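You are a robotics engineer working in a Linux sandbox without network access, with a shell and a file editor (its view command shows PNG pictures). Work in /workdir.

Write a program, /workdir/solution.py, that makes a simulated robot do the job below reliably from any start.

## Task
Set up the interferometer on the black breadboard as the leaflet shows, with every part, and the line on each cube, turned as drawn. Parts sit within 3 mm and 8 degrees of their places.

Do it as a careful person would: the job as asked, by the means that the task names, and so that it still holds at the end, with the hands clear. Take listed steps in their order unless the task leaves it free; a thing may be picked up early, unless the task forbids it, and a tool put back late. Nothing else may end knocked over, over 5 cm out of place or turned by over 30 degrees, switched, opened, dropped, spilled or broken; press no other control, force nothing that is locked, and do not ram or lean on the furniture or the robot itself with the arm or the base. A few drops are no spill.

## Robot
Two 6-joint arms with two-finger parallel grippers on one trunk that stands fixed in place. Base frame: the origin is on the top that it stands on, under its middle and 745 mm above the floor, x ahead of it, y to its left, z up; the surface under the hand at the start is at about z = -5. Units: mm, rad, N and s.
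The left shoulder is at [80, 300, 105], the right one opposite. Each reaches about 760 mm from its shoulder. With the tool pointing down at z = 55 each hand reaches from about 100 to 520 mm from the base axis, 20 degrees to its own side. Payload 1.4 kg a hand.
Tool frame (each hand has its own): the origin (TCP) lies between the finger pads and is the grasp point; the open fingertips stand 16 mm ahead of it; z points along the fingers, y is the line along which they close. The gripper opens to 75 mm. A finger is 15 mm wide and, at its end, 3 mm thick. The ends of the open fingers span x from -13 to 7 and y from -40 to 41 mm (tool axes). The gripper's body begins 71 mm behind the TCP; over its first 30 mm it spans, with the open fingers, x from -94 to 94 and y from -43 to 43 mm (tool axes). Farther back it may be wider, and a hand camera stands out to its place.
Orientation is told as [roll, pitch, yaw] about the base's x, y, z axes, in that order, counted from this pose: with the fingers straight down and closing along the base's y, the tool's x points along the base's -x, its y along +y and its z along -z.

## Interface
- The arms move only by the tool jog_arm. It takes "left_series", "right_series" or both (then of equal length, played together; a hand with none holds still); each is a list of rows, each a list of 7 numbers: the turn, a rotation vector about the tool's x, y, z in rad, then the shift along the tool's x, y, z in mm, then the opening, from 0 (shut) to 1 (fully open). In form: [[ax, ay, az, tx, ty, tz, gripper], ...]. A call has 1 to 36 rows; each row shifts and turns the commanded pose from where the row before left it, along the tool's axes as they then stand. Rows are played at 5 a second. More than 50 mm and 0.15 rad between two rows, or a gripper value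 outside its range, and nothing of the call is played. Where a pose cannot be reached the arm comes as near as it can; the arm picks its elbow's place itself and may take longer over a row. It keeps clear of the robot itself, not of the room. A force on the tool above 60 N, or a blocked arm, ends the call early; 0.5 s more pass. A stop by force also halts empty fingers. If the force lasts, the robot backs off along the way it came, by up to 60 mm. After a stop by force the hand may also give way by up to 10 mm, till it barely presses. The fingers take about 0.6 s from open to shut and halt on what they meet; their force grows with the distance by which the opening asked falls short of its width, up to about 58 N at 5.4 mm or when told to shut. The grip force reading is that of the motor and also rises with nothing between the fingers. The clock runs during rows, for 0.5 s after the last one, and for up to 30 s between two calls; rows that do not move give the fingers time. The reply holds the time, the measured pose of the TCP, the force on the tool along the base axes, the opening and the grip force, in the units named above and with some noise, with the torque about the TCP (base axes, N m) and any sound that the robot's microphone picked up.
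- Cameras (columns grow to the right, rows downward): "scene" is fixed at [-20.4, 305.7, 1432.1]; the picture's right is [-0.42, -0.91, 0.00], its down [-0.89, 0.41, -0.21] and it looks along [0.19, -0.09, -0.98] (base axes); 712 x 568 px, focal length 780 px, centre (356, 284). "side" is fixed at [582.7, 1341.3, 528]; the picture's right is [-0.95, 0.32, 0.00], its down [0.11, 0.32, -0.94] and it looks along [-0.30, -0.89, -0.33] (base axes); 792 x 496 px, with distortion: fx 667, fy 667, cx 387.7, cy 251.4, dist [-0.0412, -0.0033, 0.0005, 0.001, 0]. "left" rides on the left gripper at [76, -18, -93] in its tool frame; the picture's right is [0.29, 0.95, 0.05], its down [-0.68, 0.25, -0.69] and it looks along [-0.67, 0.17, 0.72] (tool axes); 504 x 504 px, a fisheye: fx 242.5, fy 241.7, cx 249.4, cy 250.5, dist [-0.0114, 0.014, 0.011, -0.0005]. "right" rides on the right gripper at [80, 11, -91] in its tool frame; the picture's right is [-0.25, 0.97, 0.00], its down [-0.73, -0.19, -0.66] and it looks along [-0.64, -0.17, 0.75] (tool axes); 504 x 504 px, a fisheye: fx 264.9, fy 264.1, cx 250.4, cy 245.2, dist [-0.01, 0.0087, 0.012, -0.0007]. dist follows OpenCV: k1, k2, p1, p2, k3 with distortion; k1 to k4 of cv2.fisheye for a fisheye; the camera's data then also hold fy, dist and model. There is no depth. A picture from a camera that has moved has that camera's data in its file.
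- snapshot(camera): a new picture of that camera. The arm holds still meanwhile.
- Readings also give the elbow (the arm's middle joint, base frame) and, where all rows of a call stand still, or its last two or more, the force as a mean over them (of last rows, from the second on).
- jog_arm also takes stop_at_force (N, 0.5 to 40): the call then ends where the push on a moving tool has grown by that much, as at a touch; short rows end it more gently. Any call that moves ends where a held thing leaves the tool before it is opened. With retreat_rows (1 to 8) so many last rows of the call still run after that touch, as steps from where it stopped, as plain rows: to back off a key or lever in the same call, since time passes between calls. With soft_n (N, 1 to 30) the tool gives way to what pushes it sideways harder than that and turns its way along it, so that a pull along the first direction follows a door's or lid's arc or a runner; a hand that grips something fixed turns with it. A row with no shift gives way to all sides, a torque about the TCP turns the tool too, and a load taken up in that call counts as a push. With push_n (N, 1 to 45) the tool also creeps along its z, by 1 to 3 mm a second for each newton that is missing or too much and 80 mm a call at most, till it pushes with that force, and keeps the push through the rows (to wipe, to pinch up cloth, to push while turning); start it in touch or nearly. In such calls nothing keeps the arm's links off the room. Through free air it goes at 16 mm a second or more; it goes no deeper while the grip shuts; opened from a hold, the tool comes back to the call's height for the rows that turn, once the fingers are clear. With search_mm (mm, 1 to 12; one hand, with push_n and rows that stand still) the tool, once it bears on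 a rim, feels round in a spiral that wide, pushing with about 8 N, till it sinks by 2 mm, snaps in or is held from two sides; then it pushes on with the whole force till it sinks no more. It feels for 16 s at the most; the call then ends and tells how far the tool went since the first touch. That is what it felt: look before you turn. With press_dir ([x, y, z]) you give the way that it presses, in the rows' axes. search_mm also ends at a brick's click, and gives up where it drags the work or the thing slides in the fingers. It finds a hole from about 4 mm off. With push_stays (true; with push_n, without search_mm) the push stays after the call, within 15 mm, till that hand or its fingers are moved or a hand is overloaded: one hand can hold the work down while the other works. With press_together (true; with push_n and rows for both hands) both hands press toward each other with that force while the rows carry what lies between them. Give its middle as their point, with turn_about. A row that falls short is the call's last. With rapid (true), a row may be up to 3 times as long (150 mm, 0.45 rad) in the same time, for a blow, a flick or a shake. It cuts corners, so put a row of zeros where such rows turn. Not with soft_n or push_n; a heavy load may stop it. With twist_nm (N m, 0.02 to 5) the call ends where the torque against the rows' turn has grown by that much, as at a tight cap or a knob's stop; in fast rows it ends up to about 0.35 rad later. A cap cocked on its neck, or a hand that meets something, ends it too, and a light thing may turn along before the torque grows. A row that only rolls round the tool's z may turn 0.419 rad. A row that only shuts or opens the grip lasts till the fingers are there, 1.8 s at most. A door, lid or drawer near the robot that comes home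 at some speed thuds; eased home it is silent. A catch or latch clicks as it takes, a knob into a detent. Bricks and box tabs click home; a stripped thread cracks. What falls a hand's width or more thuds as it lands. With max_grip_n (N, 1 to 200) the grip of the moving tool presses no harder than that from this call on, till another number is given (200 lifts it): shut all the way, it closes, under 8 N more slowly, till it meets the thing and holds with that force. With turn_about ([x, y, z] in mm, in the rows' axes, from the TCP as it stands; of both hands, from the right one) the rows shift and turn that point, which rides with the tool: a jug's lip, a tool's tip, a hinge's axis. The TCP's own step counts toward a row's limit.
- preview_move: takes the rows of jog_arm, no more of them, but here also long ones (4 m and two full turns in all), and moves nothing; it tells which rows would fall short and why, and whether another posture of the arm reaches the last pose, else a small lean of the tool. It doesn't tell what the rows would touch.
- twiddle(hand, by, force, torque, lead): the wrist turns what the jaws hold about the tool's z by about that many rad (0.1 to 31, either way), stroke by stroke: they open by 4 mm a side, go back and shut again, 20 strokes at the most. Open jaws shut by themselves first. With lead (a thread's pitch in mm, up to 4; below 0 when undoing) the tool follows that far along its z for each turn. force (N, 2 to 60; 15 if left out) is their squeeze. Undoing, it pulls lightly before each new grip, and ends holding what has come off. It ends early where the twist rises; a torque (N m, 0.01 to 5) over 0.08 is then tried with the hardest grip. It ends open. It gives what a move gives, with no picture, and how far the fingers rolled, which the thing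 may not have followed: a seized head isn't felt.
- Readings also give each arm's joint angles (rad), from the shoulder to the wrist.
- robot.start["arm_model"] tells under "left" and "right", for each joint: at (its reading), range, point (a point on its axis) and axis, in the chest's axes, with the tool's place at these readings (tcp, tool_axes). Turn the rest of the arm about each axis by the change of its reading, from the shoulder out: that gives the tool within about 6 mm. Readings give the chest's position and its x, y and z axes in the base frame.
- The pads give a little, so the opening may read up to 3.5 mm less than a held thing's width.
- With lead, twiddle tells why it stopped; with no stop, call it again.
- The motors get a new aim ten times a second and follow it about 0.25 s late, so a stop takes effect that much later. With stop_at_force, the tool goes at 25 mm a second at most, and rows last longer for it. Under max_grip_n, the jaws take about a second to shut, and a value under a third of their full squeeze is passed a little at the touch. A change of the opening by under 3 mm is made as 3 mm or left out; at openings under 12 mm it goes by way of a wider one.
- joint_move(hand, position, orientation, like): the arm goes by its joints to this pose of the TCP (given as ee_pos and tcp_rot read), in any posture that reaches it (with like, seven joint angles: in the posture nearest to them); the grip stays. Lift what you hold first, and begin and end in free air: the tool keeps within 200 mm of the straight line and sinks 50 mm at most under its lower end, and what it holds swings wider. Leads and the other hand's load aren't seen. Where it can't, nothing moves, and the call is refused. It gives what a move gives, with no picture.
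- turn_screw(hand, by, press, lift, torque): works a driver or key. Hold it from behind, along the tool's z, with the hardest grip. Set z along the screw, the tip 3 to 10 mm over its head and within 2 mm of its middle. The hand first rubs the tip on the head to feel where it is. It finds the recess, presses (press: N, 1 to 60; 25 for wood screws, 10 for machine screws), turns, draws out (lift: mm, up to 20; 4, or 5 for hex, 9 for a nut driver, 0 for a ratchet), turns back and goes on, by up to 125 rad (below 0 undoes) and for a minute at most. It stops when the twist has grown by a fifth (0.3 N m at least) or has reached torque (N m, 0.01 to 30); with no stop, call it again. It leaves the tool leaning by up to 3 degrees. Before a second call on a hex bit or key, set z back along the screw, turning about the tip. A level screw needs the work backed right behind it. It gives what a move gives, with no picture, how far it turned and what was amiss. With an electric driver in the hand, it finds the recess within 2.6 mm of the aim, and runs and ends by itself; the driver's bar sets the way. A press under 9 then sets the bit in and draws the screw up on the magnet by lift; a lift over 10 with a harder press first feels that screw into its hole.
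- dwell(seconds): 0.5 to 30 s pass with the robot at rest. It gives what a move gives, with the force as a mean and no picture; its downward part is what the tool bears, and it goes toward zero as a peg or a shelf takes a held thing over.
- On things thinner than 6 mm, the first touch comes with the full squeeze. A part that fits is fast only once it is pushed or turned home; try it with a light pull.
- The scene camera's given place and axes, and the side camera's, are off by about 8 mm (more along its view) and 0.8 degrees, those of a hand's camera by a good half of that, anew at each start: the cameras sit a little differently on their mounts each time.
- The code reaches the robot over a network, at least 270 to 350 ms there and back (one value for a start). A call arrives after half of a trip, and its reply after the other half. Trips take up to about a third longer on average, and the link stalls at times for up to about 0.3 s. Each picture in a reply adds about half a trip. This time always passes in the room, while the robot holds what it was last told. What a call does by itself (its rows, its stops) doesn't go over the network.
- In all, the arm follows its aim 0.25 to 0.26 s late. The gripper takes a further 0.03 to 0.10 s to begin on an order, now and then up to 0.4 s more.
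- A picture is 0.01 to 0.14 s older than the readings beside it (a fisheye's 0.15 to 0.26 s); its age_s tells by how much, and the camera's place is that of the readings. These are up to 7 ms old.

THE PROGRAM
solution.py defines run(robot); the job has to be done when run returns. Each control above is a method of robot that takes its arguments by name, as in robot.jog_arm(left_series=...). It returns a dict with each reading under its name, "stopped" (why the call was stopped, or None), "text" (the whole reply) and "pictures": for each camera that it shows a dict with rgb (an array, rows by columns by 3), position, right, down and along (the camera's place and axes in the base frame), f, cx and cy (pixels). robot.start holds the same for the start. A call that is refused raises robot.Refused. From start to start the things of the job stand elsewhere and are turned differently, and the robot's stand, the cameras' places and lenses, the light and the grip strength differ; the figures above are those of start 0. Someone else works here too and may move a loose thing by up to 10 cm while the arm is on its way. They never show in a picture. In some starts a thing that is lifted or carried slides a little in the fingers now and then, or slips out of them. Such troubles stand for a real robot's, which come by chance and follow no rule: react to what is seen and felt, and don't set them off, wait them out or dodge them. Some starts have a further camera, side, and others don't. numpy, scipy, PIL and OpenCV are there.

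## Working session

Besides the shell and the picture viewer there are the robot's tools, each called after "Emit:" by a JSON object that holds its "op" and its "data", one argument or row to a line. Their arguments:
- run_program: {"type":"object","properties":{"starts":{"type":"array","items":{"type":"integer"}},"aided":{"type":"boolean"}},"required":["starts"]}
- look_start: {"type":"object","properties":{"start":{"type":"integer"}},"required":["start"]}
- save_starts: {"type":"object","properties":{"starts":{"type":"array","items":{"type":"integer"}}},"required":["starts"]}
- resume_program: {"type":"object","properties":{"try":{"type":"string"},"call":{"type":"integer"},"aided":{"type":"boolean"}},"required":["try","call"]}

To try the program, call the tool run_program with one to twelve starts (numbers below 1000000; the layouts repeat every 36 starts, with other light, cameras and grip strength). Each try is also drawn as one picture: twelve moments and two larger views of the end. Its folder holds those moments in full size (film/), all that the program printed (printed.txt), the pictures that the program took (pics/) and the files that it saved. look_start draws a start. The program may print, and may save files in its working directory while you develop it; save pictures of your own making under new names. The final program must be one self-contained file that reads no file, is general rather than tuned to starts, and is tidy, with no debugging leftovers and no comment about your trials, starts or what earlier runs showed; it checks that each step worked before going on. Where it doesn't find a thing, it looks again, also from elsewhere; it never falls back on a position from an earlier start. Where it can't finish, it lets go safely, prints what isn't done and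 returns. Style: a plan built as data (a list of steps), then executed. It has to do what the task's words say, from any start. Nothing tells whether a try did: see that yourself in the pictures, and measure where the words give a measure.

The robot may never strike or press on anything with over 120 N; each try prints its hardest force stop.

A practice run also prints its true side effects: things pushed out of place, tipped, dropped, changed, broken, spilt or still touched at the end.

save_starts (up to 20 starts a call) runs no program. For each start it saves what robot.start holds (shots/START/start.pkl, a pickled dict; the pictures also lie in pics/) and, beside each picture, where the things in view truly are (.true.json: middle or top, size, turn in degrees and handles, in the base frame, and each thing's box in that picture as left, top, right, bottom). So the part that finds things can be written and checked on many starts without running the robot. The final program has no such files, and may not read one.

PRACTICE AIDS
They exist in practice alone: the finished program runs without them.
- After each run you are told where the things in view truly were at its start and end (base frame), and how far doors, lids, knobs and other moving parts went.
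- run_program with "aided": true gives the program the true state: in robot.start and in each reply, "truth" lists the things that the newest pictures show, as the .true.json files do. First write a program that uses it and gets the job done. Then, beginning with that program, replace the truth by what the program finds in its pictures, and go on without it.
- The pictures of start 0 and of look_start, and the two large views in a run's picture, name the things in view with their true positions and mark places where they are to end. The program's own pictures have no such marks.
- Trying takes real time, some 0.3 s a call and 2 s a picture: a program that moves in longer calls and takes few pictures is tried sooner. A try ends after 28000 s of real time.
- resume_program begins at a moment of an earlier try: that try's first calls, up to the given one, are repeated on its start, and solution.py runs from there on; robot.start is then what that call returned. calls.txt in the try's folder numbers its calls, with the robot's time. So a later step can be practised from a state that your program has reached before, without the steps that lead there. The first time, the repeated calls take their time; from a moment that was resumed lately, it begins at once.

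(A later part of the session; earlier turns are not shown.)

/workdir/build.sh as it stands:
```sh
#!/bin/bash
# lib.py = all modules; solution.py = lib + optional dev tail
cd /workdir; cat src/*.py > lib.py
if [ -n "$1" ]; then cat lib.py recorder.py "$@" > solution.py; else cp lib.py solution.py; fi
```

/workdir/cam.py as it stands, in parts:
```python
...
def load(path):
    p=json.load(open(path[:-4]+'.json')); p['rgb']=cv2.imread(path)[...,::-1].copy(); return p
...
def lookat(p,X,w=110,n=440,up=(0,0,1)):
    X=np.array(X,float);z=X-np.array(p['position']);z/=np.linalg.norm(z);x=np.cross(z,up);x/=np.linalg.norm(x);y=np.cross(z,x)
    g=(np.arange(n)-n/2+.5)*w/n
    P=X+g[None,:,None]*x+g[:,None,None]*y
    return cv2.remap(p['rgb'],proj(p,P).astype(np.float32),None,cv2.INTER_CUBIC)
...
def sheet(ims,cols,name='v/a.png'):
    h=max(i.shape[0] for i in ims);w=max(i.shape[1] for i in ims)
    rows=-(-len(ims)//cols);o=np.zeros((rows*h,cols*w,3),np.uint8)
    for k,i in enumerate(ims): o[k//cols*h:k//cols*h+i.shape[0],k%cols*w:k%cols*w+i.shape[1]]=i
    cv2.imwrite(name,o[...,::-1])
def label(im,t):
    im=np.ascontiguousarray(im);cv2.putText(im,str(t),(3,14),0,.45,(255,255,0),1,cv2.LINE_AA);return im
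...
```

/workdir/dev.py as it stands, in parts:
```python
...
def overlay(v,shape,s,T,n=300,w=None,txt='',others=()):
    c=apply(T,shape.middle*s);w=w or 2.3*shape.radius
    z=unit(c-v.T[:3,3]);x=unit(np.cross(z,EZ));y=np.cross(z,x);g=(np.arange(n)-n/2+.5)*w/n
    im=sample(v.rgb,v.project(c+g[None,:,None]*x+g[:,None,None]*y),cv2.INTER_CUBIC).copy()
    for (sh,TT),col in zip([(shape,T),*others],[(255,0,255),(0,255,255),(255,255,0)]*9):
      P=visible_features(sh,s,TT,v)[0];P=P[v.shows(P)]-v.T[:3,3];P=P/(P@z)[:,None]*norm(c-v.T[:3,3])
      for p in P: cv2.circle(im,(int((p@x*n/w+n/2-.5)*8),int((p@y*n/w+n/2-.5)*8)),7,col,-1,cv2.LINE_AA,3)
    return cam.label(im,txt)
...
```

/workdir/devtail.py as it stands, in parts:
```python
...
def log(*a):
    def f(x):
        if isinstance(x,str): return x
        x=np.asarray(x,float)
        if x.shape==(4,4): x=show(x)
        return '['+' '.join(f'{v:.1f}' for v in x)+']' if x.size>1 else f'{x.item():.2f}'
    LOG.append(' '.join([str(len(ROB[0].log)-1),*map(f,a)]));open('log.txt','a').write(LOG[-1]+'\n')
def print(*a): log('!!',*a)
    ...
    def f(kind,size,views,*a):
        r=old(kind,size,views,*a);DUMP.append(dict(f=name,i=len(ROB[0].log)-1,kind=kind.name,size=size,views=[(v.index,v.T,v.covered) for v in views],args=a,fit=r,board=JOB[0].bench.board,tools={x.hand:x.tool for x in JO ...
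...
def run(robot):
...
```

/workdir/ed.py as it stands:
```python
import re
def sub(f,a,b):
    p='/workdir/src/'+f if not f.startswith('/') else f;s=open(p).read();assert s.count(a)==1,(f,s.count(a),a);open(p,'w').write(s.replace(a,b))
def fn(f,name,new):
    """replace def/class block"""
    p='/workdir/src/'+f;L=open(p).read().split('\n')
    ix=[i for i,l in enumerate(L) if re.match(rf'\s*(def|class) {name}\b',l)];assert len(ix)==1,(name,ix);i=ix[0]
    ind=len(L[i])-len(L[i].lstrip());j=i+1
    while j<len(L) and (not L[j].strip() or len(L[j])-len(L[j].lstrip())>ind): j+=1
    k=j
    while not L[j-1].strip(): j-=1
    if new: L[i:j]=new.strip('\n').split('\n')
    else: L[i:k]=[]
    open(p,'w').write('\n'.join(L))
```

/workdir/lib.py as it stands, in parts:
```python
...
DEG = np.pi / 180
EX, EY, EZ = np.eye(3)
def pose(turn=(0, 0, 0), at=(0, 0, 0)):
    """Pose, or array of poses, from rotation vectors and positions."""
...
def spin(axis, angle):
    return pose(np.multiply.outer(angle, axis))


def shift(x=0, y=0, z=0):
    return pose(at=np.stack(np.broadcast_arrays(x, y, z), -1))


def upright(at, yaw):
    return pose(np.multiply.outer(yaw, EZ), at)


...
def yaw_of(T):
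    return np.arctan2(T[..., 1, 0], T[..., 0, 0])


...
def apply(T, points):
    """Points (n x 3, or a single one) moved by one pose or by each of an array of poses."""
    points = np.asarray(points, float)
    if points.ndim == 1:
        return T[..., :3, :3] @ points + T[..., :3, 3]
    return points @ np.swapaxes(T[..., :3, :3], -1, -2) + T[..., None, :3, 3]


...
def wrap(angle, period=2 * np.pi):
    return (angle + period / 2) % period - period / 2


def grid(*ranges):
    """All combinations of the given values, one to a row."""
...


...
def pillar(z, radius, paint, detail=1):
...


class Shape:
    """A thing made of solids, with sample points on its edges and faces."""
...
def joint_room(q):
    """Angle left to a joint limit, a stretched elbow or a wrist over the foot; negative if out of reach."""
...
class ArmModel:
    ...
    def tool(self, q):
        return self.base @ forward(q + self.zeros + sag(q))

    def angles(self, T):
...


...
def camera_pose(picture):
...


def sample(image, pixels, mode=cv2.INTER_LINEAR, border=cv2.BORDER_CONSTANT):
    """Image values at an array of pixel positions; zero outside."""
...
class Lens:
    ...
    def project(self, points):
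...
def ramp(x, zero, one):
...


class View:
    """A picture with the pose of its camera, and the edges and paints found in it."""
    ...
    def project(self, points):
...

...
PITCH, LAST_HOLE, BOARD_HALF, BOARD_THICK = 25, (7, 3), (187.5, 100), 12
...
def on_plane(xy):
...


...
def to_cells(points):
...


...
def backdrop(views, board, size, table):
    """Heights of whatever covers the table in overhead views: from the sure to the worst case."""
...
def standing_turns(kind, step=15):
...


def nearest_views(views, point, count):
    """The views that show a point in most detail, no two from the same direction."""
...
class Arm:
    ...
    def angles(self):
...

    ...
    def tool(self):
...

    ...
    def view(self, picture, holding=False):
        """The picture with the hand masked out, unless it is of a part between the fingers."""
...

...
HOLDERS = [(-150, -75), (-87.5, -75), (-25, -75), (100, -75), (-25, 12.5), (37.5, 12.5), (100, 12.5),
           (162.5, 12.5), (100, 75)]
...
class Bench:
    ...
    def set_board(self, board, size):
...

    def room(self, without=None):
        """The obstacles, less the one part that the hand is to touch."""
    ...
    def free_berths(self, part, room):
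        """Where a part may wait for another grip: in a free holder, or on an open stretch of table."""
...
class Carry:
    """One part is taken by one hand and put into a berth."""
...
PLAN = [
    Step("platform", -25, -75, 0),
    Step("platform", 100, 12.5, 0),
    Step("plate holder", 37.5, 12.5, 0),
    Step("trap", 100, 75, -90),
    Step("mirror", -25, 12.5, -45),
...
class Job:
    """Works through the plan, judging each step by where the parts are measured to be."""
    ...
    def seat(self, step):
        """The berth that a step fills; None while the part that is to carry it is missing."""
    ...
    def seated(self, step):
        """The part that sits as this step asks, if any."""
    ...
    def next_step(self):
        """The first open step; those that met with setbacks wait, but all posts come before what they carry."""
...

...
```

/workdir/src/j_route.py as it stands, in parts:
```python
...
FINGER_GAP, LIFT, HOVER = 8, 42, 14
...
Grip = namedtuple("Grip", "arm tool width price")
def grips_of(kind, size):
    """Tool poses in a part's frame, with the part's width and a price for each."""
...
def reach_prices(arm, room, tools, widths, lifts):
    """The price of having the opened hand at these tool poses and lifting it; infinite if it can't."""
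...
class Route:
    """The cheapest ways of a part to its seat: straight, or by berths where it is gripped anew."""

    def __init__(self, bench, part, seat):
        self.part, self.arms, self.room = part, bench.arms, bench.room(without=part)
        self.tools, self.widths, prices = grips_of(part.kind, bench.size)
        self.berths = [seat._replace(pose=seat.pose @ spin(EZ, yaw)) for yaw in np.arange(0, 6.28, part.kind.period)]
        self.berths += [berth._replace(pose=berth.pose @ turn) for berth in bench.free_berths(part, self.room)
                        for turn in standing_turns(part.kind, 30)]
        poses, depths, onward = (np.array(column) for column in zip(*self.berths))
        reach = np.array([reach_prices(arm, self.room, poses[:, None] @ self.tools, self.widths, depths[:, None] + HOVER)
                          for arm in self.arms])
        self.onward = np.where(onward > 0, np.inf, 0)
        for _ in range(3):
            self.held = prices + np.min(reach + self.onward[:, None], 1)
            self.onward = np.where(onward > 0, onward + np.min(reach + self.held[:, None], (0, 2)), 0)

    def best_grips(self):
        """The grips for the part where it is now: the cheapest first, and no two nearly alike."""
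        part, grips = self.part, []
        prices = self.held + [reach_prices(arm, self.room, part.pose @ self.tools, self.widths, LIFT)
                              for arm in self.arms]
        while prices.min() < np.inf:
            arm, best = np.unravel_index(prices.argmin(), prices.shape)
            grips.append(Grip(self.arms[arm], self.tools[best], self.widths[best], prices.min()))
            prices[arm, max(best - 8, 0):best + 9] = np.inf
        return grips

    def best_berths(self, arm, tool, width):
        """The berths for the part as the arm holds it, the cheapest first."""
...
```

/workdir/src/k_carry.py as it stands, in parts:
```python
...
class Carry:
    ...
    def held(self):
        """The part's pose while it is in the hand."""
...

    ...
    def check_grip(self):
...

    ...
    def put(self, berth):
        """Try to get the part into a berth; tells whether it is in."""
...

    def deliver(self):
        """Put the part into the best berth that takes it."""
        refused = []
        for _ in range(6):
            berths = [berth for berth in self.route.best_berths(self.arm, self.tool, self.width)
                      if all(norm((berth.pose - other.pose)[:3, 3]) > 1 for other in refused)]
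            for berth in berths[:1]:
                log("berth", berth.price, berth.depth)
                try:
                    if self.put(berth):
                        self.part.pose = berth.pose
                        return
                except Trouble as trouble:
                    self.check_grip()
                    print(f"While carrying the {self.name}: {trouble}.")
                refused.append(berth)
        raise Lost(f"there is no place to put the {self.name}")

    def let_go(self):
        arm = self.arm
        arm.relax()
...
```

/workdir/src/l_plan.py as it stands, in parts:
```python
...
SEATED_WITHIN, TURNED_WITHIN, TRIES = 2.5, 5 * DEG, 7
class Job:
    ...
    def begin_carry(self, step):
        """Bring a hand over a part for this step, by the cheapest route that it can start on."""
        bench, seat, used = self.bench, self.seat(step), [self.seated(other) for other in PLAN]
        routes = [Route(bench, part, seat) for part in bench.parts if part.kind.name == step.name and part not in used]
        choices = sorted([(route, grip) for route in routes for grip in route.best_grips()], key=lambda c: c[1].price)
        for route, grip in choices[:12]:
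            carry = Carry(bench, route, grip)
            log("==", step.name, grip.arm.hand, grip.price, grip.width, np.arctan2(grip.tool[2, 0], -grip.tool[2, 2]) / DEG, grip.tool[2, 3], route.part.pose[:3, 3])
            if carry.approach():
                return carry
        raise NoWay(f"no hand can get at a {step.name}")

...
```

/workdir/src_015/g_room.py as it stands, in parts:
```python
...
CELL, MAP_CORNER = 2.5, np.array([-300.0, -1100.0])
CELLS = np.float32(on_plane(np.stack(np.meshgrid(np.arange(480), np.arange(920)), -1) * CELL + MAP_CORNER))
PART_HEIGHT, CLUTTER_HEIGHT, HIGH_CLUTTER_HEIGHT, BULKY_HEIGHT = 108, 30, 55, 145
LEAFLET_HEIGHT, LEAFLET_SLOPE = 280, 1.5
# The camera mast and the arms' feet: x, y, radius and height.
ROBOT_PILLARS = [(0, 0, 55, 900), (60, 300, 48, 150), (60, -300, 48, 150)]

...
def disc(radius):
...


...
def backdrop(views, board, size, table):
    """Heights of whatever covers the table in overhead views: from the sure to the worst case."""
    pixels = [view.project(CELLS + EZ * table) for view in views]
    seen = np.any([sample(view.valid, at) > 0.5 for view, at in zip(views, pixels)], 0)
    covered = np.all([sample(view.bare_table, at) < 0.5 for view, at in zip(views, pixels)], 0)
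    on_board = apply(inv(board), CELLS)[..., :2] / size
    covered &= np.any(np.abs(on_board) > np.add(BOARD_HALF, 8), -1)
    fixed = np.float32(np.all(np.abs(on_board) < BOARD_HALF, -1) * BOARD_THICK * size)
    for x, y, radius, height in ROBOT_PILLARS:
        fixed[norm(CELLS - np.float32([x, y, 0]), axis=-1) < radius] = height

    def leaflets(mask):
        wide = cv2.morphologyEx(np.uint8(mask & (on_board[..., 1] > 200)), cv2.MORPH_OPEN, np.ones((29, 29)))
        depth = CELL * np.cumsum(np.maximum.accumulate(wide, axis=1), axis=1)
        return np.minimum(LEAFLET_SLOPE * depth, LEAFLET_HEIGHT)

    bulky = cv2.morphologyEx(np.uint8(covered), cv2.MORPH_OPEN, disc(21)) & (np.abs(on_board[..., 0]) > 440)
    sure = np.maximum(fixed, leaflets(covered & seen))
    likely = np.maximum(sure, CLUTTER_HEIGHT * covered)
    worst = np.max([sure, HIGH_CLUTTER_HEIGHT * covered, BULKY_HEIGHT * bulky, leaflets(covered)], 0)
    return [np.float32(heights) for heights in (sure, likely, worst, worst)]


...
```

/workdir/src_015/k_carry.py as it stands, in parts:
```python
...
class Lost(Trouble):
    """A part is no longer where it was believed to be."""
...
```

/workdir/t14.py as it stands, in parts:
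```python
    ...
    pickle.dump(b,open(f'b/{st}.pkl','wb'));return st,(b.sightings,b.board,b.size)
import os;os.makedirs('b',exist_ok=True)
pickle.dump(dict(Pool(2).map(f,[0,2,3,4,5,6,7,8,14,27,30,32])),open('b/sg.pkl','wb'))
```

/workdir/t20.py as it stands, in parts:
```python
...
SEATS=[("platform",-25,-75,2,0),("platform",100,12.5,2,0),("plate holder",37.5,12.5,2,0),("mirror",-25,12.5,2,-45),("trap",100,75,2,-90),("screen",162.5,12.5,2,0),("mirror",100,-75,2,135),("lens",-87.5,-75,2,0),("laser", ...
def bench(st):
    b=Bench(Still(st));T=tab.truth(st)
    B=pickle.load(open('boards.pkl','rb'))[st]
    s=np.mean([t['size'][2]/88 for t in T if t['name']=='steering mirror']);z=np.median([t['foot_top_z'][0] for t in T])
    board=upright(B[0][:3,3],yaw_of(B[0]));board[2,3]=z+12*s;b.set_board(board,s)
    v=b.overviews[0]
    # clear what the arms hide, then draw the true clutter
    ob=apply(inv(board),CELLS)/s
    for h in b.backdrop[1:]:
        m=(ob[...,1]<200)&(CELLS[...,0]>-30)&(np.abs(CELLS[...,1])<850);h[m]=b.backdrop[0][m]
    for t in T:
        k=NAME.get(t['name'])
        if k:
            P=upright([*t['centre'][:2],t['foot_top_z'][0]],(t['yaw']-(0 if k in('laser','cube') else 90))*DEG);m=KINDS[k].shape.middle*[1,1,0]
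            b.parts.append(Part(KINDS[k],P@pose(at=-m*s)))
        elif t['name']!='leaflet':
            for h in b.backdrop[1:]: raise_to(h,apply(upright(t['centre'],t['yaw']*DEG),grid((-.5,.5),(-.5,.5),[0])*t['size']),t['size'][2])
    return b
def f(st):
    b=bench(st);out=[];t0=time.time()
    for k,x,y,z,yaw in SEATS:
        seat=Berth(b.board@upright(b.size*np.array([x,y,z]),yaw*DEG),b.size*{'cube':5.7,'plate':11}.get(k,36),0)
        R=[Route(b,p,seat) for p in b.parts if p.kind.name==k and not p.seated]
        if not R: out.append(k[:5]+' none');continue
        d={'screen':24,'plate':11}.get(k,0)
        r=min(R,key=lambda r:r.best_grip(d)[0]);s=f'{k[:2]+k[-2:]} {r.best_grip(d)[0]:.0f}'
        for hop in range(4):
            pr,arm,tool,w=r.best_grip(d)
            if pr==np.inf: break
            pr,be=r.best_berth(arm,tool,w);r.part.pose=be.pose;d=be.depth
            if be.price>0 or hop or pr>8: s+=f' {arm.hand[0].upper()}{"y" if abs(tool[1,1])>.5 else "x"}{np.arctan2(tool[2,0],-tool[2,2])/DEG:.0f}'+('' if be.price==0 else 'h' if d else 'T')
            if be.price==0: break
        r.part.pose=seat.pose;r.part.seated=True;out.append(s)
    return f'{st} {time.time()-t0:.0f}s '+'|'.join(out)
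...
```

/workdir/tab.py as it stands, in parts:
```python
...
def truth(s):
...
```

```bash
cd /workdir && python - <<'E'
from ed import *
fn('j_route.py','__init__','''
    def __init__(self, bench, part, seat):
        self.bench, self.part, self.arms, self.room = bench, part, bench.arms, bench.room(without=part)
        self.tools, self.widths, self.prices = grips_of(part.kind, bench.size)
        self.taking = np.array([reach_prices(arm, self.room, part.pose @ self.tools, self.widths, LIFT)
                                for arm in self.arms])
        self.seats = [seat._replace(pose=seat.pose @ spin(EZ, yaw)) for yaw in np.arange(0, 6.28, part.kind.period)]
        self.weigh(self.seats)
        if np.min(self.taking + self.held) > np.min(self.taking + self.prices) + 5:
            self.allow_detours()

    def allow_detours(self):
        self.weigh(self.seats + [berth._replace(pose=berth.pose @ turn) for turn in standing_turns(self.part.kind, 30)
                                 for berth in self.bench.free_berths(self.part, self.room)])

    def weigh(self, berths):
        """Price the rest of the way from each of these berths, and from each arm's hold by each grip."""
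        poses, depths, prices = (np.array(column) for column in zip(*berths))
        reach = np.array([reach_prices(arm, self.room, poses[:, None] @ self.tools, self.widths, depths[:, None] + HOVER)
                          for arm in self.arms])
        self.berths, self.onward = berths, np.where(prices > 0, np.inf, 0)
        for _ in range(4):
            self.held = self.prices + np.min(reach + self.onward[:, None], 1)
            self.onward = np.where(prices > 0, prices + np.min(reach + self.held[:, None], (0, 2)), 0)
''')
fn('j_route.py','best_grips','''
    def best_grips(self):
        """The grips for the part where it is now: the cheapest first, and no two nearly alike."""
        prices, grips = self.taking + self.held, []
        while prices.min() < np.inf:
            arm, best = np.unravel_index(prices.argmin(), prices.shape)
            grips.append(Grip(self.arms[arm], self.tools[best], self.widths[best], prices.min()))
            prices[arm, max(best - 8, 0):best + 9] = np.inf
        return grips
''')
fn('k_carry.py','deliver','''
    def deliver(self):
        """Put the part into the best berth that takes it."""
        refused = []
        for _ in range(6):
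            berths = [berth for berth in self.route.best_berths(self.arm, self.tool, self.width)
                      if all(norm((berth.pose - other.pose)[:3, 3]) > 1 for other in refused)]
            for berth in berths[:1]:
                log("berth", berth.price, berth.depth)
                try:
                    if self.put(berth):
                        self.part.pose = berth.pose
                        return
                except Trouble as trouble:
                    self.check_grip()
                    print(f"While carrying the {self.name}: {trouble}.")
                refused.append(berth)
            self.route.allow_detours()
        raise Lost(f"there is no place to put the {self.name}")
''')
s=open('/workdir/t20.py').read();i=s.index('def f(st)');j=s.index('SEATS');k=s.index('def bench')
open('/workdir/t20.py','w').write(s[:j]+s[k:i]+'''def f(st):
    b=bench(st);out=[];t0=time.time();J=Job.__new__(Job);J.bench=b;J.tries=Counter();J.setbacks=Counter()
    while step:=J.next_step():
        J.tries[step]+=1;k=step.name;used=[J.seated(o) for o in PLAN]
        R=[Route(b,p,J.seat(step)) for p in b.parts if p.kind.name==k and p not in used]
        C=sorted([(r,g) for r in R for g in r.best_grips()],key=lambda c:c[1].price)
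        if not C:
            J.setbacks[step]+=1;J.tries[step]+=3;out.append(f'{k} NO '+' '.join(f'{r.part.pose[:3,3].round()} take {r.taking.min():.0f} held {r.held.min():.0f}' for r in R));continue
        r,g=C[0];be=r.best_berths(*g[:3])[0];r.part.pose=be.pose;tool=g.tool
        if be.price>0 or g.price>7: out.append(f'{k[:2]+k[-2:]} {g.price:.0f} {g.arm.hand[0].upper()}{"y" if abs(tool[1,1])>.5 else "x"}{np.arctan2(tool[2,0],-tool[2,2])/DEG:.0f}'+('' if be.price==0 else 'h' if be.depth else 'T'))
    return f'{st} {time.time()-t0:.0f}s '+'|'.join(out)
if __name__=='__main__': print('\\n'.join(Pool(2).map(f,[int(a) for a in sys.argv[1:]] or [s for s in range(36) if s!=1],1)))
''')
E
./build.sh devtail.py; time OMP_NUM_THREADS=1 timeout 570 python t20.py
```

```text
0 6s cube 12 Ry-30|cube 11 Ly-30
2 5s plrm 13 Ry-30h|platform NO [ 495. -399.   -9.] take inf held 1|platform NO [ 495. -399.   -9.] take inf held 2|cube 10 Ry-30
3 15s trap 4 Ly-30h|laer 6 Ly-36h|cube 10 Rx-24|cube 16 Rx-36
4 9s trap 8 Ry-48|laer 9 Ry-24T|cube 9 Rx-24|cube 10 Ry-30
5 7s laer 7 Ry-42h|plate NO [ 537. -290.    4.] take inf held 1|plate NO [ 537. -290.    4.] take inf held 1
6 11s cube 11 Ly-30|cube 16 Ry-42T|cube 11 Ly-30
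7 8s platform NO [559. 419.  -3.] take inf held 1|laer 7 Ly-48h|platform NO [559. 419.  -3.] take inf held 2|cube 12 Lx-12
8 10s laer 5 Ry-30h|cube 10 Rx-30|cube 18 Rx12T|cube 11 Lx-48
9 8s plrm 12 Rx-42|cube 9 Rx-6T|cube 11 Rx-30
10 6s lens 23 Lx-36|cube 11 Rx-24|cube 11 Ry-24
11 6s mior 17 Rx12|plte 29 Ry-30|cube 12 Rx-30|cube 15 Rx-6
12 6s mirror NO [ 204. -203.   -3.] take inf held 1|laer 5 Ry-24h|mirror NO [ 204. -203.   -3.] take inf held 1|cube 11 Rx-24|cube NO [ 518. -370.   -3.] take inf held 11|cube NO [ 518. -370.   -3.] take inf held 11
13 8s laer 8 Ly-48h|cube 10 Lx-36
14 12s laer 5 Ly-0h|cube 11 Lx-48
15 15s trap 5 Ry-42h|mior 7 Ry-18h|mior 8 Ry30h|cube 10 Rx-30|cube NO [ 513. -302.   -9.] take inf held 11|cube NO [ 513. -302.   -9.] take inf held 11
16 9s pler 11 Rx-18|scen 5 Lx-6h|mior 8 Ry-24h|cube 15 Ry-30|cube 16 Ry-6
17 5s mior 14 Ly24|cube 10 Ry-30|cube 14 Ry-30
18 8s laer 9 Ry-6T|cube 15 Lx-0|cube 15 Ry-12
19 6s cube 11 Lx-24|cube 11 Lx-30
20 10s cube 11 Ry-42|cube 13 Rx6T|cube 10 Ry-30
21 3s cube 9 Rx-30|cube NO [ 86. -15.  -1.] take inf held 9|cube NO [ 86. -15.  -1.] take inf held 9
22 6s cube 10 Ry-30|cube 12 Lx-42
23 11s mior 20 Lx-30h|laer 10 Ly-18h|cube 10 Ry-24|cube 12 Ry-30
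24 16s mior 4 Ly-18h|cube 15 Rx-36|cube 14 Rx-0T|cube 9 Lx-24
25 8s mior 4 Ly-36h|mior 20 Rx-6|cube 9 Rx-24|cube 9 Rx-24
26 8s mior 5 Ry-24h|cube 11 Lx-24|cube 11 Ry-24
27 15s trap 6 Ly-54h|scen 9 Lx48h|cube 8 Ly-0T
28 10s mior 5 Ry-0h|laer 6 Ry-30h|cube 18 Lx18T|cube 10 Ly-24|cube NO [93. 24. -1.] take inf held 9|cube NO [93. 24. -1.] take inf held 9
29 9s mior 4 Ly-18h|cube 11 Ry-30|cube 10 Rx-30
30 4s lens NO [ 609. -411.   -8.] take inf held 0|lens NO [ 609. -411.   -8.] take inf held 1|cube 20 Rx-0|cube NO [ 557. -205.   -8.] take inf held 11|cube NO [ 557. -205.   -8.] take inf held 11
31 6s cube 10 Rx-42|cube 14 Ry-30
32 7s lens NO |lens NO |plate NO [666. 460.  -3.] take inf held 1|cube 12 Rx-30|cube 19 Rx30T|cube 12 Lx-30|plate NO [666. 460.  -3.] take inf held 1
33 12s trap 5 Ly-12h|mior 6 Ry-12h|cube 11 Rx-24|cube 18 Ry-30
34 22s trap 4 Ry-24h|mior 9 Ly-42h|cube 11 Ry-24|cube 18 Rx-42T|cube 11 Lx-24
35 19s plrm 23 Lx-0|pler 13 Ry-60h|mior 4 Ly-30h|laer 10 Lx-12|cube 9 Rx-24|cube 8 Ry-24T
real	2m50.890s
user	5m23.560s
sys	0m8.573s
```

```bash
cd /workdir && cat > t35.py <<'E'
from t20 import *
import sys
C=[(2,495,-399),(7,559,419),(5,537,-290),(12,204,-203),(12,518,-370),(15,513,-302),(21,86,-15),(28,93,24),(30,609,-411),(30,557,-205),(32,666,460)]
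ims=[]
for st,x,y in C:
    b=bench(st);p=min(b.parts,key=lambda p:norm(p.pose[:2,3]-(x,y)));room=b.room(without=p);v=b.overviews[0]
    g=np.arange(150,-150,-1.);P=np.stack(np.broadcast_arrays(x+g[:,None],y+g[None],b.table),-1)
    im=sample(v.rgb,v.project(P),cv2.INTER_CUBIC).copy();H=sample(room.maps,to_cells(P),cv2.INTER_NEAREST)[...,0]
    for lv,c in((5,(0,255,0)),(60,(255,255,0)),(140,(255,0,0))): cv2.drawContours(im,cv2.findContours(np.uint8(H>lv),cv2.RETR_LIST,1)[0],-1,c,1)
    tools,w,pr=grips_of(p.kind,b.size);n=[]
    for a in b.arms:
        q=a.model.angles(p.pose@tools);n.append((int((joint_room(q)>.03).sum()),int(np.isfinite(reach_prices(a,room,p.pose@tools,w,LIFT)).sum())))
    ims.append(cam.label(im,f'{st} {p.kind.name} {n}'))
    print(st,[(t['centre'],t['size'],t['yaw']) for t in tab.truth(st) if t['name']=='leaflet'])
cam.sheet(ims,4)
E
python t35.py
```

```text
2 []
7 []
5 []
12 [([646.0, -204.0, 133.0], [432.0, 198.0, 273.0], -86.0)]
12 [([646.0, -204.0, 133.0], [432.0, 198.0, 273.0], -86.0)]
15 []
21 []
28 []
30 [([678.0, -118.0, 117.0], [395.0, 181.0, 250.0], -82.0)]
30 [([678.0, -118.0, 117.0], [395.0, 181.0, 250.0], -82.0)]
32 []
```

View /workdir/v/a.png

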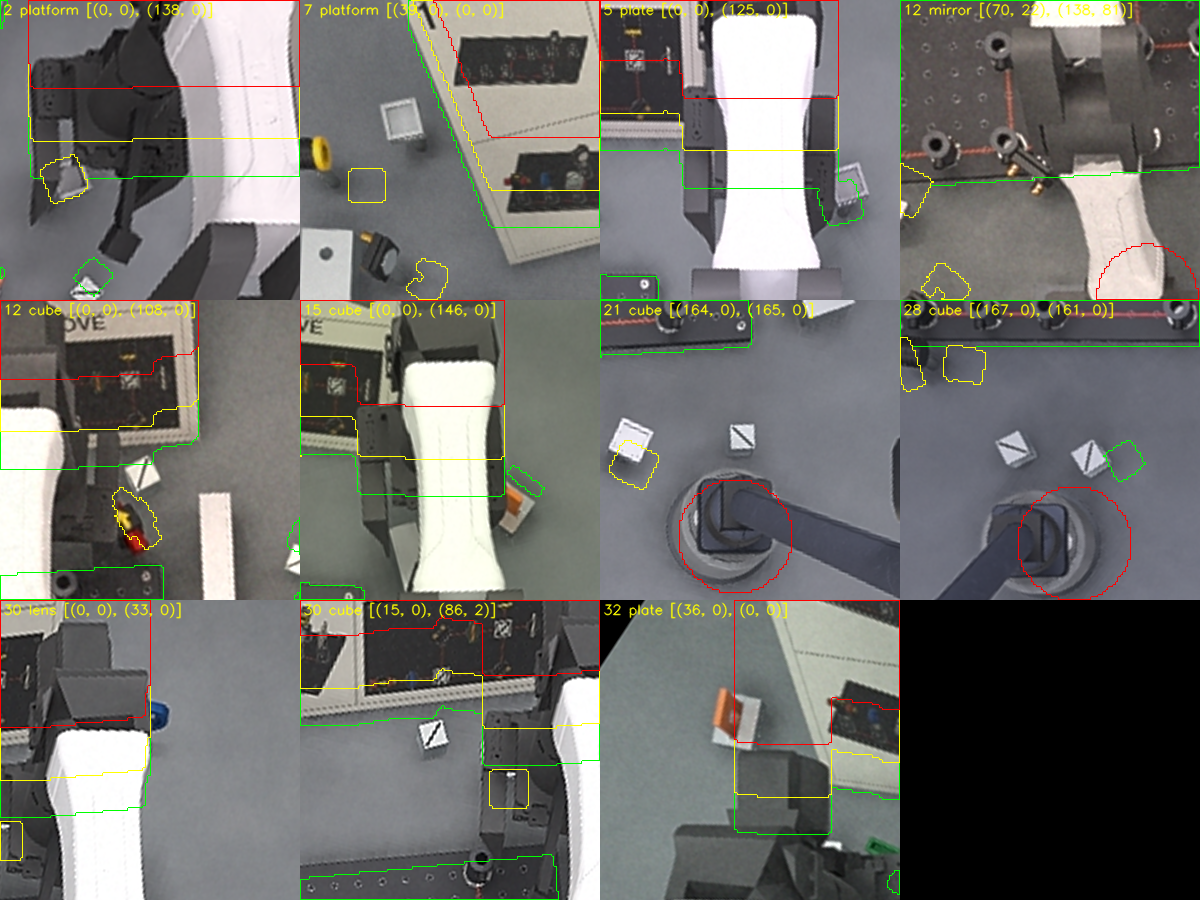

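```bash
cd /workdir && cat > t36.py <<'E'
from t20 import *
ims=[]
b=bench(7);v=b.overviews[0]
def contour(b,v,x0,x1,y0,y1,mm):
    P=np.stack(np.broadcast_arrays(np.arange(x1,x0,-mm)[:,None],np.arange(y1,y0,-mm)[None],b.table),-1)
    im=sample(v.rgb,v.project(P),cv2.INTER_CUBIC).copy();H=sample(b.backdrop[0],to_cells(P),cv2.INTER_NEAREST)
    for lv,c in((5,(0,255,0)),(60,(255,255,0)),(140,(255,0,0))): cv2.drawContours(im,cv2.findContours(np.uint8(H>lv),cv2.RETR_LIST,1)[0],-1,c,1)
    return im
ims.append(contour(b,v,-100,1000,-300,900,3.))
for st in (21,28,0,3,6,8):
    S=pickle.load(open(f'shots/{st}/start.pkl','rb'))
    if 'side' in S['pictures'] and len(ims)<2: ims.append(cam.label(cam.lookat(S['pictures']['side'],[0,0,120],400,400),f'side {st} 400mm'))
for st in (14,):
    b=pickle.load(open(f'b/n{st}.pkl','rb'))
for st in (0,3,6,8,32):
    b=pickle.load(open(f'b/n{st}.pkl','rb'))
    for v in nearest_views(b.views,np.array([0,0,40.]),1):
        if v.lens.fisheye and len(ims)<4:
            sh=Shape(pillar((0,200),35,'x'),pillar((0,10),70,'x'),gap=8);ims.append(overlay(v,sh,1,shift(z=b.table),400,330,f'{st} r35 r70'))
cam.sheet(ims,4)
E
python t36.py
```

```text
(no output)
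```

View /workdir/v/a.png

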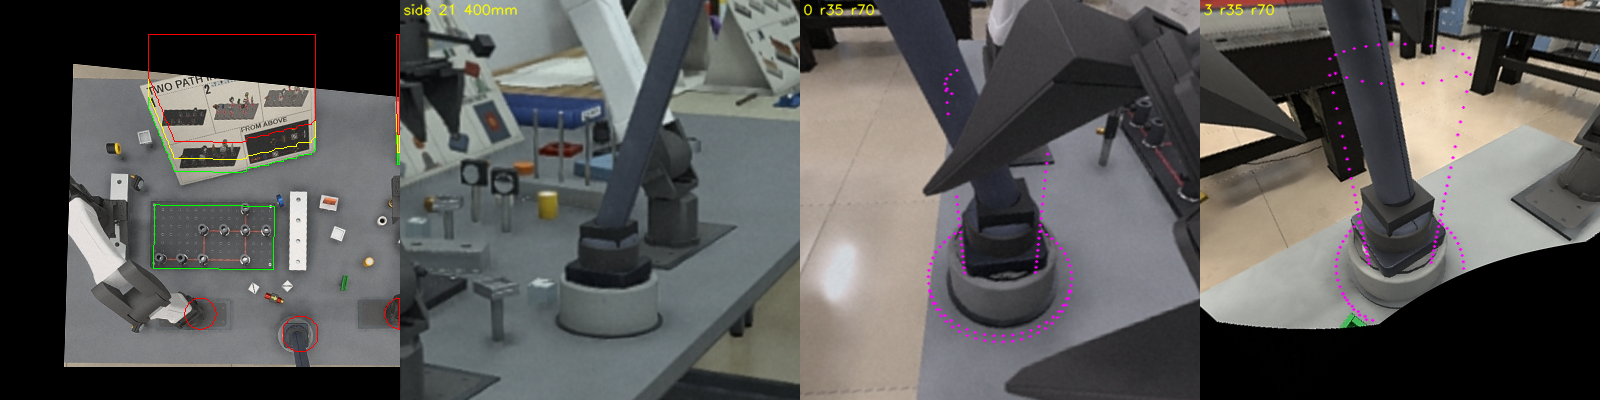

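```bash
cd /workdir && python - <<'E'
from ed import *
sub('g_room.py','''LEAFLET_HEIGHT, LEAFLET_SLOPE = 280, 1.5
# The camera mast and the arms' feet: x, y, radius and height.
ROBOT_PILLARS = [(0, 0, 55, 900), (60, 300, 48, 150), (60, -300, 48, 150)]''','''LEAFLET_DEPTH, LEAFLET_SLOPE = 200, 1.42
# The camera mast and the arms' feet: x, y, radius and height.
ROBOT_PILLARS = [(0, 0, 55, 48), (0, 0, 32, 110), (0, 0, 25, 900), (60, 300, 48, 150), (60, -300, 48, 150)]''')
fn('g_room.py','backdrop','''
def leaflet_heights(mask):
    """The leaflet as a ramp that rises from the long near edge of any wide patch in the mask."""
    heights = np.zeros(mask.shape, np.float32)
    wide = cv2.morphologyEx(np.uint8(mask), cv2.MORPH_OPEN, disc(50))
    for contour in cv2.findContours(wide, cv2.RETR_EXTERNAL, cv2.CHAIN_APPROX_NONE)[0]:
        rim = contour[:, 0] * CELL + MAP_CORNER
        frames = spin(EZ, np.arange(-50, 50, 0.5) * DEG)
        local = apply(inv(frames), on_plane(rim))
        front = np.percentile(local[..., 0], 8, axis=1)
        on_edge = np.abs(local[..., 0] - front[:, None]) < 3
        best = on_edge.sum(1).argmax()
        if on_edge[best].sum() * CELL > 150:
            ends = local[best, on_edge[best], 1]
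            depth, along, _ = np.moveaxis(apply(inv(frames[best]), CELLS) - front[best] * EX, -1, 0)
            strip = mask & (np.abs(depth - 10) < 2)
            sides = [np.count_nonzero(strip & (np.abs(along - end) < 30)) * CELL ** 2 / 4
                     for end in (ends.min() - 30, ends.max() + 30)]
            inside = (depth < LEAFLET_DEPTH) & (along > ends.min() - sides[0]) & (along < ends.max() + sides[1])
            heights = np.maximum(heights, inside * LEAFLET_SLOPE * depth)
    return heights


def backdrop(views, board, size, table):
    """Heights of whatever covers the table in overhead views: from the sure to the worst case."""
    pixels = [view.project(CELLS + EZ * table) for view in views]
    seen = np.any([sample(view.valid, at) > 0.5 for view, at in zip(views, pixels)], 0)
    covered = np.all([sample(view.bare_table, at) < 0.5 for view, at in zip(views, pixels)], 0)
    on_board = apply(inv(board), CELLS)[..., :2] / size
    covered &= np.any(np.abs(on_board) > np.add(BOARD_HALF, 8), -1)
    sure = leaflet_heights(covered & seen & (on_board[..., 1] > 130))
    sure[np.all(np.abs(on_board) < BOARD_HALF, -1)] = BOARD_THICK * size
    for x, y, radius, height in ROBOT_PILLARS:
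        sure[norm(CELLS - np.float32([x, y, 0]), axis=-1) < radius] = height
    bulky = cv2.morphologyEx(np.uint8(covered), cv2.MORPH_OPEN, disc(21)) & (np.abs(on_board[..., 0]) > 440)
    likely = np.maximum(sure, CLUTTER_HEIGHT * covered)
    worst = np.max([sure, HIGH_CLUTTER_HEIGHT * covered, BULKY_HEIGHT * (bulky | ~seen)], 0)
    return [np.float32(heights) for heights in (sure, likely, worst, worst)]
''')
E
./build.sh devtail.py; cat > t37.py <<'E'
from dev import *
import glob
ims=[];BB=pickle.load(open('boards.pkl','rb'))
for d in sorted(glob.glob('runs/009_start*'),key=lambda d:int(d.split('start')[1])):
    st=int(d.split('start')[1]);L=pickle.load(open(d+'/log.pkl','rb'))
    P=[r['pictures']['scene'] for n,k,r in L if 'scene' in r.get('pictures',{})][:2];V=[View(p,camera_pose(p)) for p in P]
    B,s=BB[st][:2];tb=B[2,3]-12*s;H0=backdrop(V,B,s,tb)[0]
    mm=4.;X=np.stack(np.broadcast_arrays(np.arange(950,-100,-mm)[:,None],np.arange(800,-800,-mm)[None],tb),-1)
    im=sample(V[1].rgb,V[1].project(X)).copy();H=sample(H0,to_cells(X),cv2.INTER_NEAREST)
    for t in [t for n,k,r in L for t in r.get('truth',[]) if t['name']=='leaflet'][:1]:
        c=apply(upright(t['centre'],t['yaw']*DEG),grid((-.5,.5),(-.5,.5),[0])[[0,1,3,2]]*t['size']);cv2.polylines(im,[np.int32(np.c_[800-c[:,1],950-c[:,0]]/mm)],True,(255,0,0))
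    cv2.drawContours(im,cv2.findContours(np.uint8(H>0),cv2.RETR_LIST,1)[0],-1,(0,255,0),1)
    ims.append(cam.label(im,st))
cam.sheet(ims,4)
E
python t37.py
```

```text
(no output)
```

View /workdir/v/a.png

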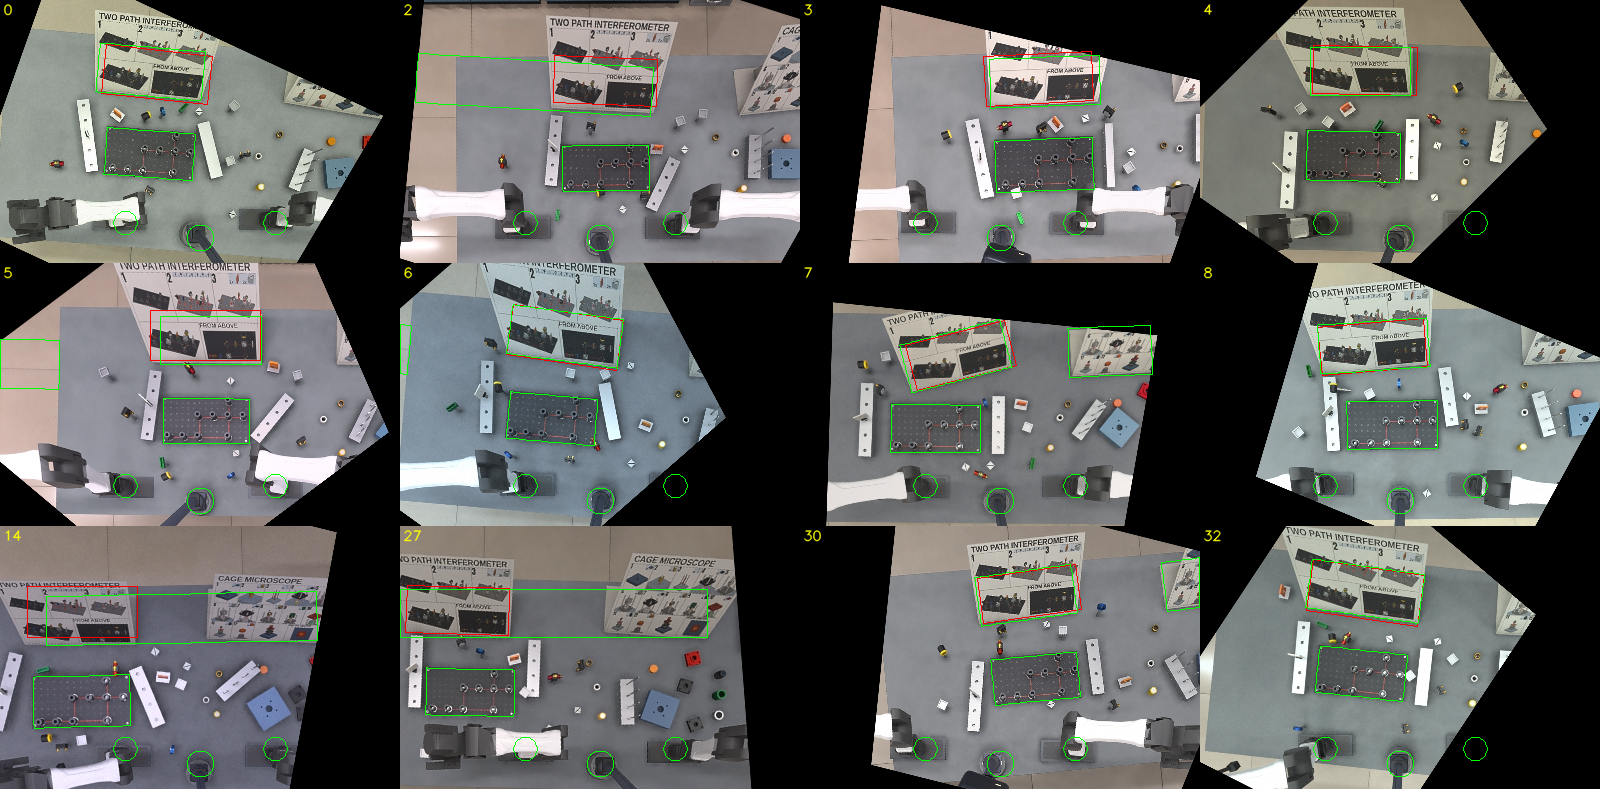

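```bash
cd /workdir && python - <<'E'
from ed import *
fn('g_room.py','leaflet_heights','''
def leaflet_heights(mask):
    """The leaflets, as ramps that rise from the straight near edges of wide patches in the mask."""
    heights = np.zeros(mask.shape, np.float32)
    wide = cv2.morphologyEx(np.uint8(mask), cv2.MORPH_OPEN, disc(50))
    near_edge = np.uint8(wide > np.roll(wide, 2, axis=1))
    segments = cv2.HoughLinesP(near_edge, 1, 0.25 * DEG, 40, minLineLength=100 / CELL, maxLineGap=60 / CELL)
    for ends in [] if segments is None else segments.reshape(-1, 2, 2) * CELL + MAP_CORNER:
        x, y = ends[1] - ends[0]
        edge = upright(on_plane(ends.mean(0)), wrap(np.arctan2(-x, y), np.pi))
        if abs(yaw_of(edge)) < 35 * DEG:
            length = np.hypot(x, y) / 2
            left, right = (length + sample(np.float32(mask), to_cells(apply(edge, grid(
                [10], side * (length + np.arange(70)), [0])))).sum() for side in (1, -1))
            depth, along, _ = np.moveaxis(apply(inv(edge), CELLS), -1, 0)
            inside = (depth < LEAFLET_DEPTH) & (along > -right) & (along < left)
            heights = np.maximum(heights, inside * LEAFLET_SLOPE * depth)
    return heights
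''')
sub('g_room.py','''    bulky = cv2.morphologyEx(np.uint8(covered), cv2.MORPH_OPEN, disc(21)) & (np.abs(on_board[..., 0]) > 440)
''','''    bulky = cv2.morphologyEx(np.uint8(covered), cv2.MORPH_OPEN, disc(21)) & (np.abs(on_board[..., 0]) > 440)
''')
sub('g_room.py','BULKY_HEIGHT * (bulky | ~seen)','BULKY_HEIGHT * bulky')
E
./build.sh devtail.py; python t37.py
python - <<'E'
s=open('/workdir/t20.py').read()
s=s.replace("b.set_board(board,s)\n","""
    import os
    if os.path.exists(f'runs/009_start{st}'):
        L=pickle.load(open(f'runs/009_start{st}/log.pkl','rb'));p=[r['pictures']['scene'] for n,k,r in L if 'scene' in r.get('pictures',{})][1];b.overviews.append(View(p,camera_pose(p)))
    b.set_board(board,s)
""").replace("z+12*s;\n","z+12*s\n")
open('/workdir/t20.py','w').write(s)
E
OMP_NUM_THREADS=1 python t20.py 2 5 7 12 15 21 28 30 32
```

```text
2 6s cube 10 Rx-30|cube 8 Rx-30
5 8s laer 7 Ry-42h
7 5s platform NO [559. 419.  -3.] take inf held 1|platform NO [559. 419.  -3.] take inf held 2|cube 12 Lx-12
12 9s mirror NO [ 204. -203.   -3.] take inf held 1|laer 4 Ry-12h|mirror NO [ 204. -203.   -3.] take inf held 1|cube 11 Rx-24|cube 27 Ry-24
15 11s trap 5 Ry-42h|cube 10 Rx-30|cube 40 Ry6
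21 7s cube 9 Rx-30|cube 15 Ly-36T|cube 10 Lx-30
28 11s mior 5 Ry-0h|laer 6 Ry-42h|cube 10 Ry-42|cube 12 Rx-36
30 4s cube 20 Rx-0|cube NO [ 557. -205.   -8.] take inf held 11|cube NO [ 557. -205.   -8.] take inf held 11
32 7s lens NO |lens NO |cube 11 Ry-30|cube 19 Rx30T|cube 12 Lx-30
```

View /workdir/v/a.png

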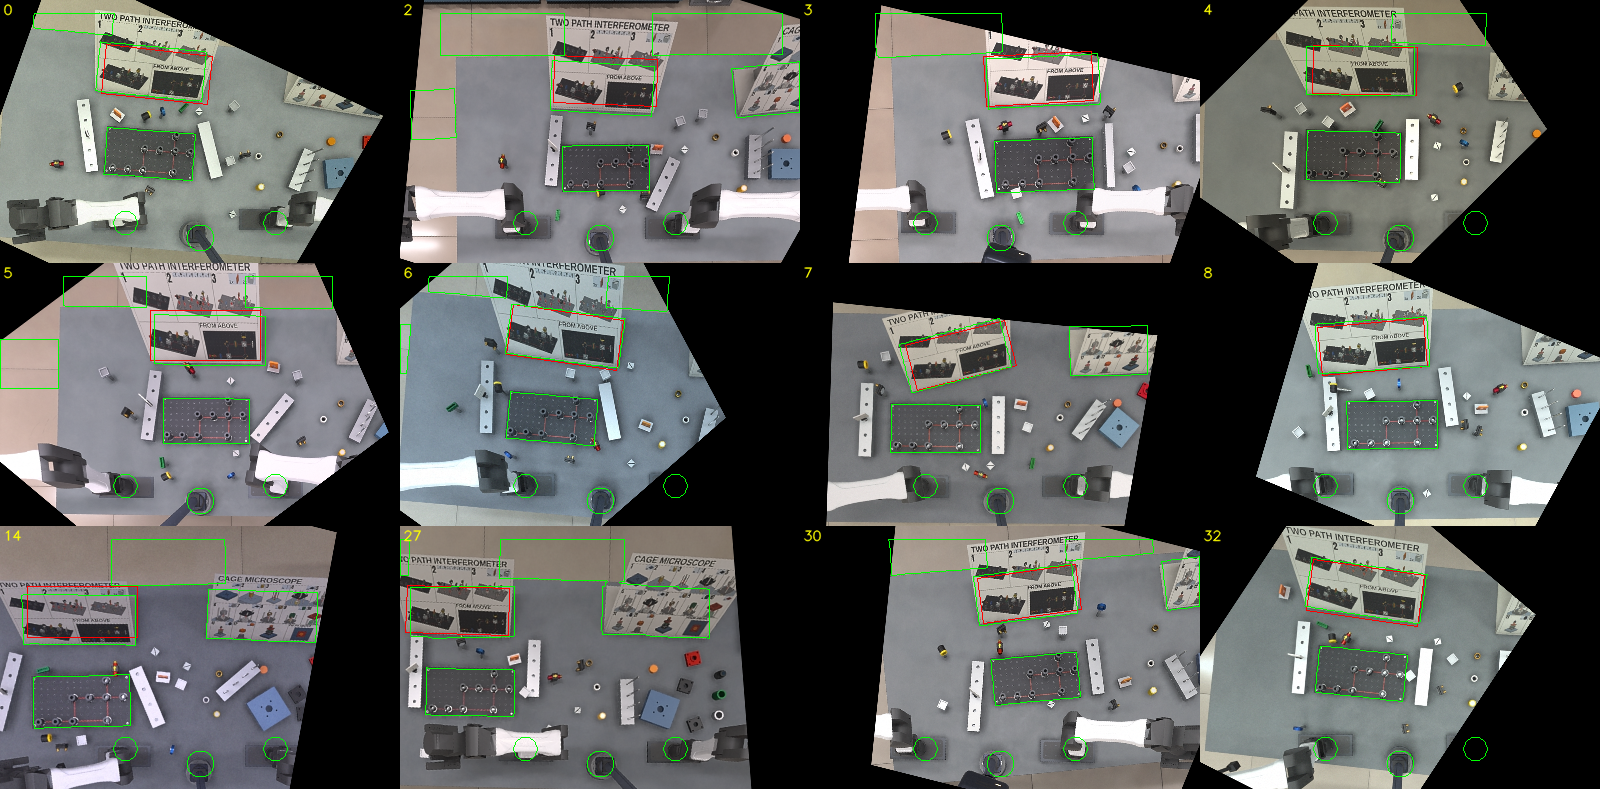

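```bash
cd /workdir && python - <<'E'
from ed import *
fn('l_plan.py','next_step','''
    def loose(self, step):
        """The parts that could serve for a step."""
        used = [self.seated(other) for other in PLAN if other.name == step.name]
        return [part for part in self.bench.parts if part.kind.name == step.name and part not in used]

    def urgency(self, part):
        """From 0 to 1: how much a part near the holders is in danger of being walled in."""
        return ramp(norm(self.bench.on_board(part.pose)[:2, 3] - HOLDERS, axis=1).min(), 85, 0)

    def next_step(self):
        """The first open step, unless another is urgent; all posts come before what they carry."""
        steps = [step for step in PLAN if self.tries[step] < TRIES and self.seat(step) and not self.seated(step)]
        return min(steps, default=None, key=lambda step: (
            bool(step.base), self.setbacks[step], -max(map(self.urgency, self.loose(step)), default=0)))
''')
sub('l_plan.py','''        bench, seat, used = self.bench, self.seat(step), [self.seated(other) for other in PLAN]
        routes = [Route(bench, part, seat) for part in bench.parts if part.kind.name == step.name and part not in used]
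        choices = sorted([(route, grip) for route in routes for grip in route.best_grips()], key=lambda c: c[1].price)
        for route, grip in choices[:12]:
            carry = Carry(bench, route, grip)
''','''        routes = [Route(self.bench, part, self.seat(step)) for part in self.loose(step)]
        choices = [(grip.price - 20 * self.urgency(route.part), route, grip) for route in routes for grip in route.best_grips()]
        for _, route, grip in sorted(choices, key=lambda choice: choice[0])[:12]:
            carry = Carry(self.bench, route, grip)
''')
E
./build.sh devtail.py; OMP_NUM_THREADS=1 timeout 570 python t20.py | sed -E 's/\|?cube (8|9|1[0-3]) [A-Z][xy]-?[0-9]+(\||$)/|/g' | grep -E 'NO| (1[4-9]|[2-9][0-9]) [LR]'
```

```text
6 10s |cube 15 Ry-30
7 4s platform NO [559. 419.  -3.] take inf held 1|platform NO [559. 419.  -3.] take inf held 2|
11 7s trap NO [ 405. -329.   -5.] take inf held 0|mior 5 Ly-24h|trap NO [ 405. -329.   -5.] take inf held 0|plate NO [ 430. -402.    0.] take inf held 1|cube 14 Rx-30|plate NO [ 430. -402.    0.] take inf held 1
12 9s laer 4 Ry-12h|cube 26 Rx-30
13 8s plrm 15 Lx-42|laer 8 Ly-48h|
15 11s trap 5 Ry-42h|cube 40 Ry6
16 12s pler 11 Rx-18|scen 4 Lx-18h|mior 8 Ry-24h|cube 14 Ry-0T|cube 19 Ry-24
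17 5s |cube 14 Ry-30
18 8s laer 9 Ry-6T|cube 15 Lx-0|cube 15 Ry-12
21 7s |cube 15 Ly-36T|
22 10s mior 19 Ly-48h|laser NO [471. 493.  -7.] take inf held 1|laser NO [471. 493.  -7.] take inf held 1||
24 13s mior 4 Ly-24h|cube 15 Rx-36|cube 14 Rx-30
30 4s cube 20 Rx-0|cube NO [ 557. -205.   -8.] take inf held 11|cube NO [ 557. -205.   -8.] take inf held 11
31 5s |cube 14 Ry-30
32 7s lens NO |lens NO |cube 19 Rx30T|
33 11s trap 5 Ly-12h|mior 7 Ry-12h|cube 18 Ry-30
34 16s mior 5 Ly-30h|cube 18 Rx-42T|
35 12s mior 4 Ly-24h|platform NO [630. 233.  -1.] take inf held 1|trap NO [ 509. -238.   -1.] take inf held 0|platform NO [630. 233.  -1.] take inf held 1|trap NO [ 509. -238.   -1.] take inf held 0
```

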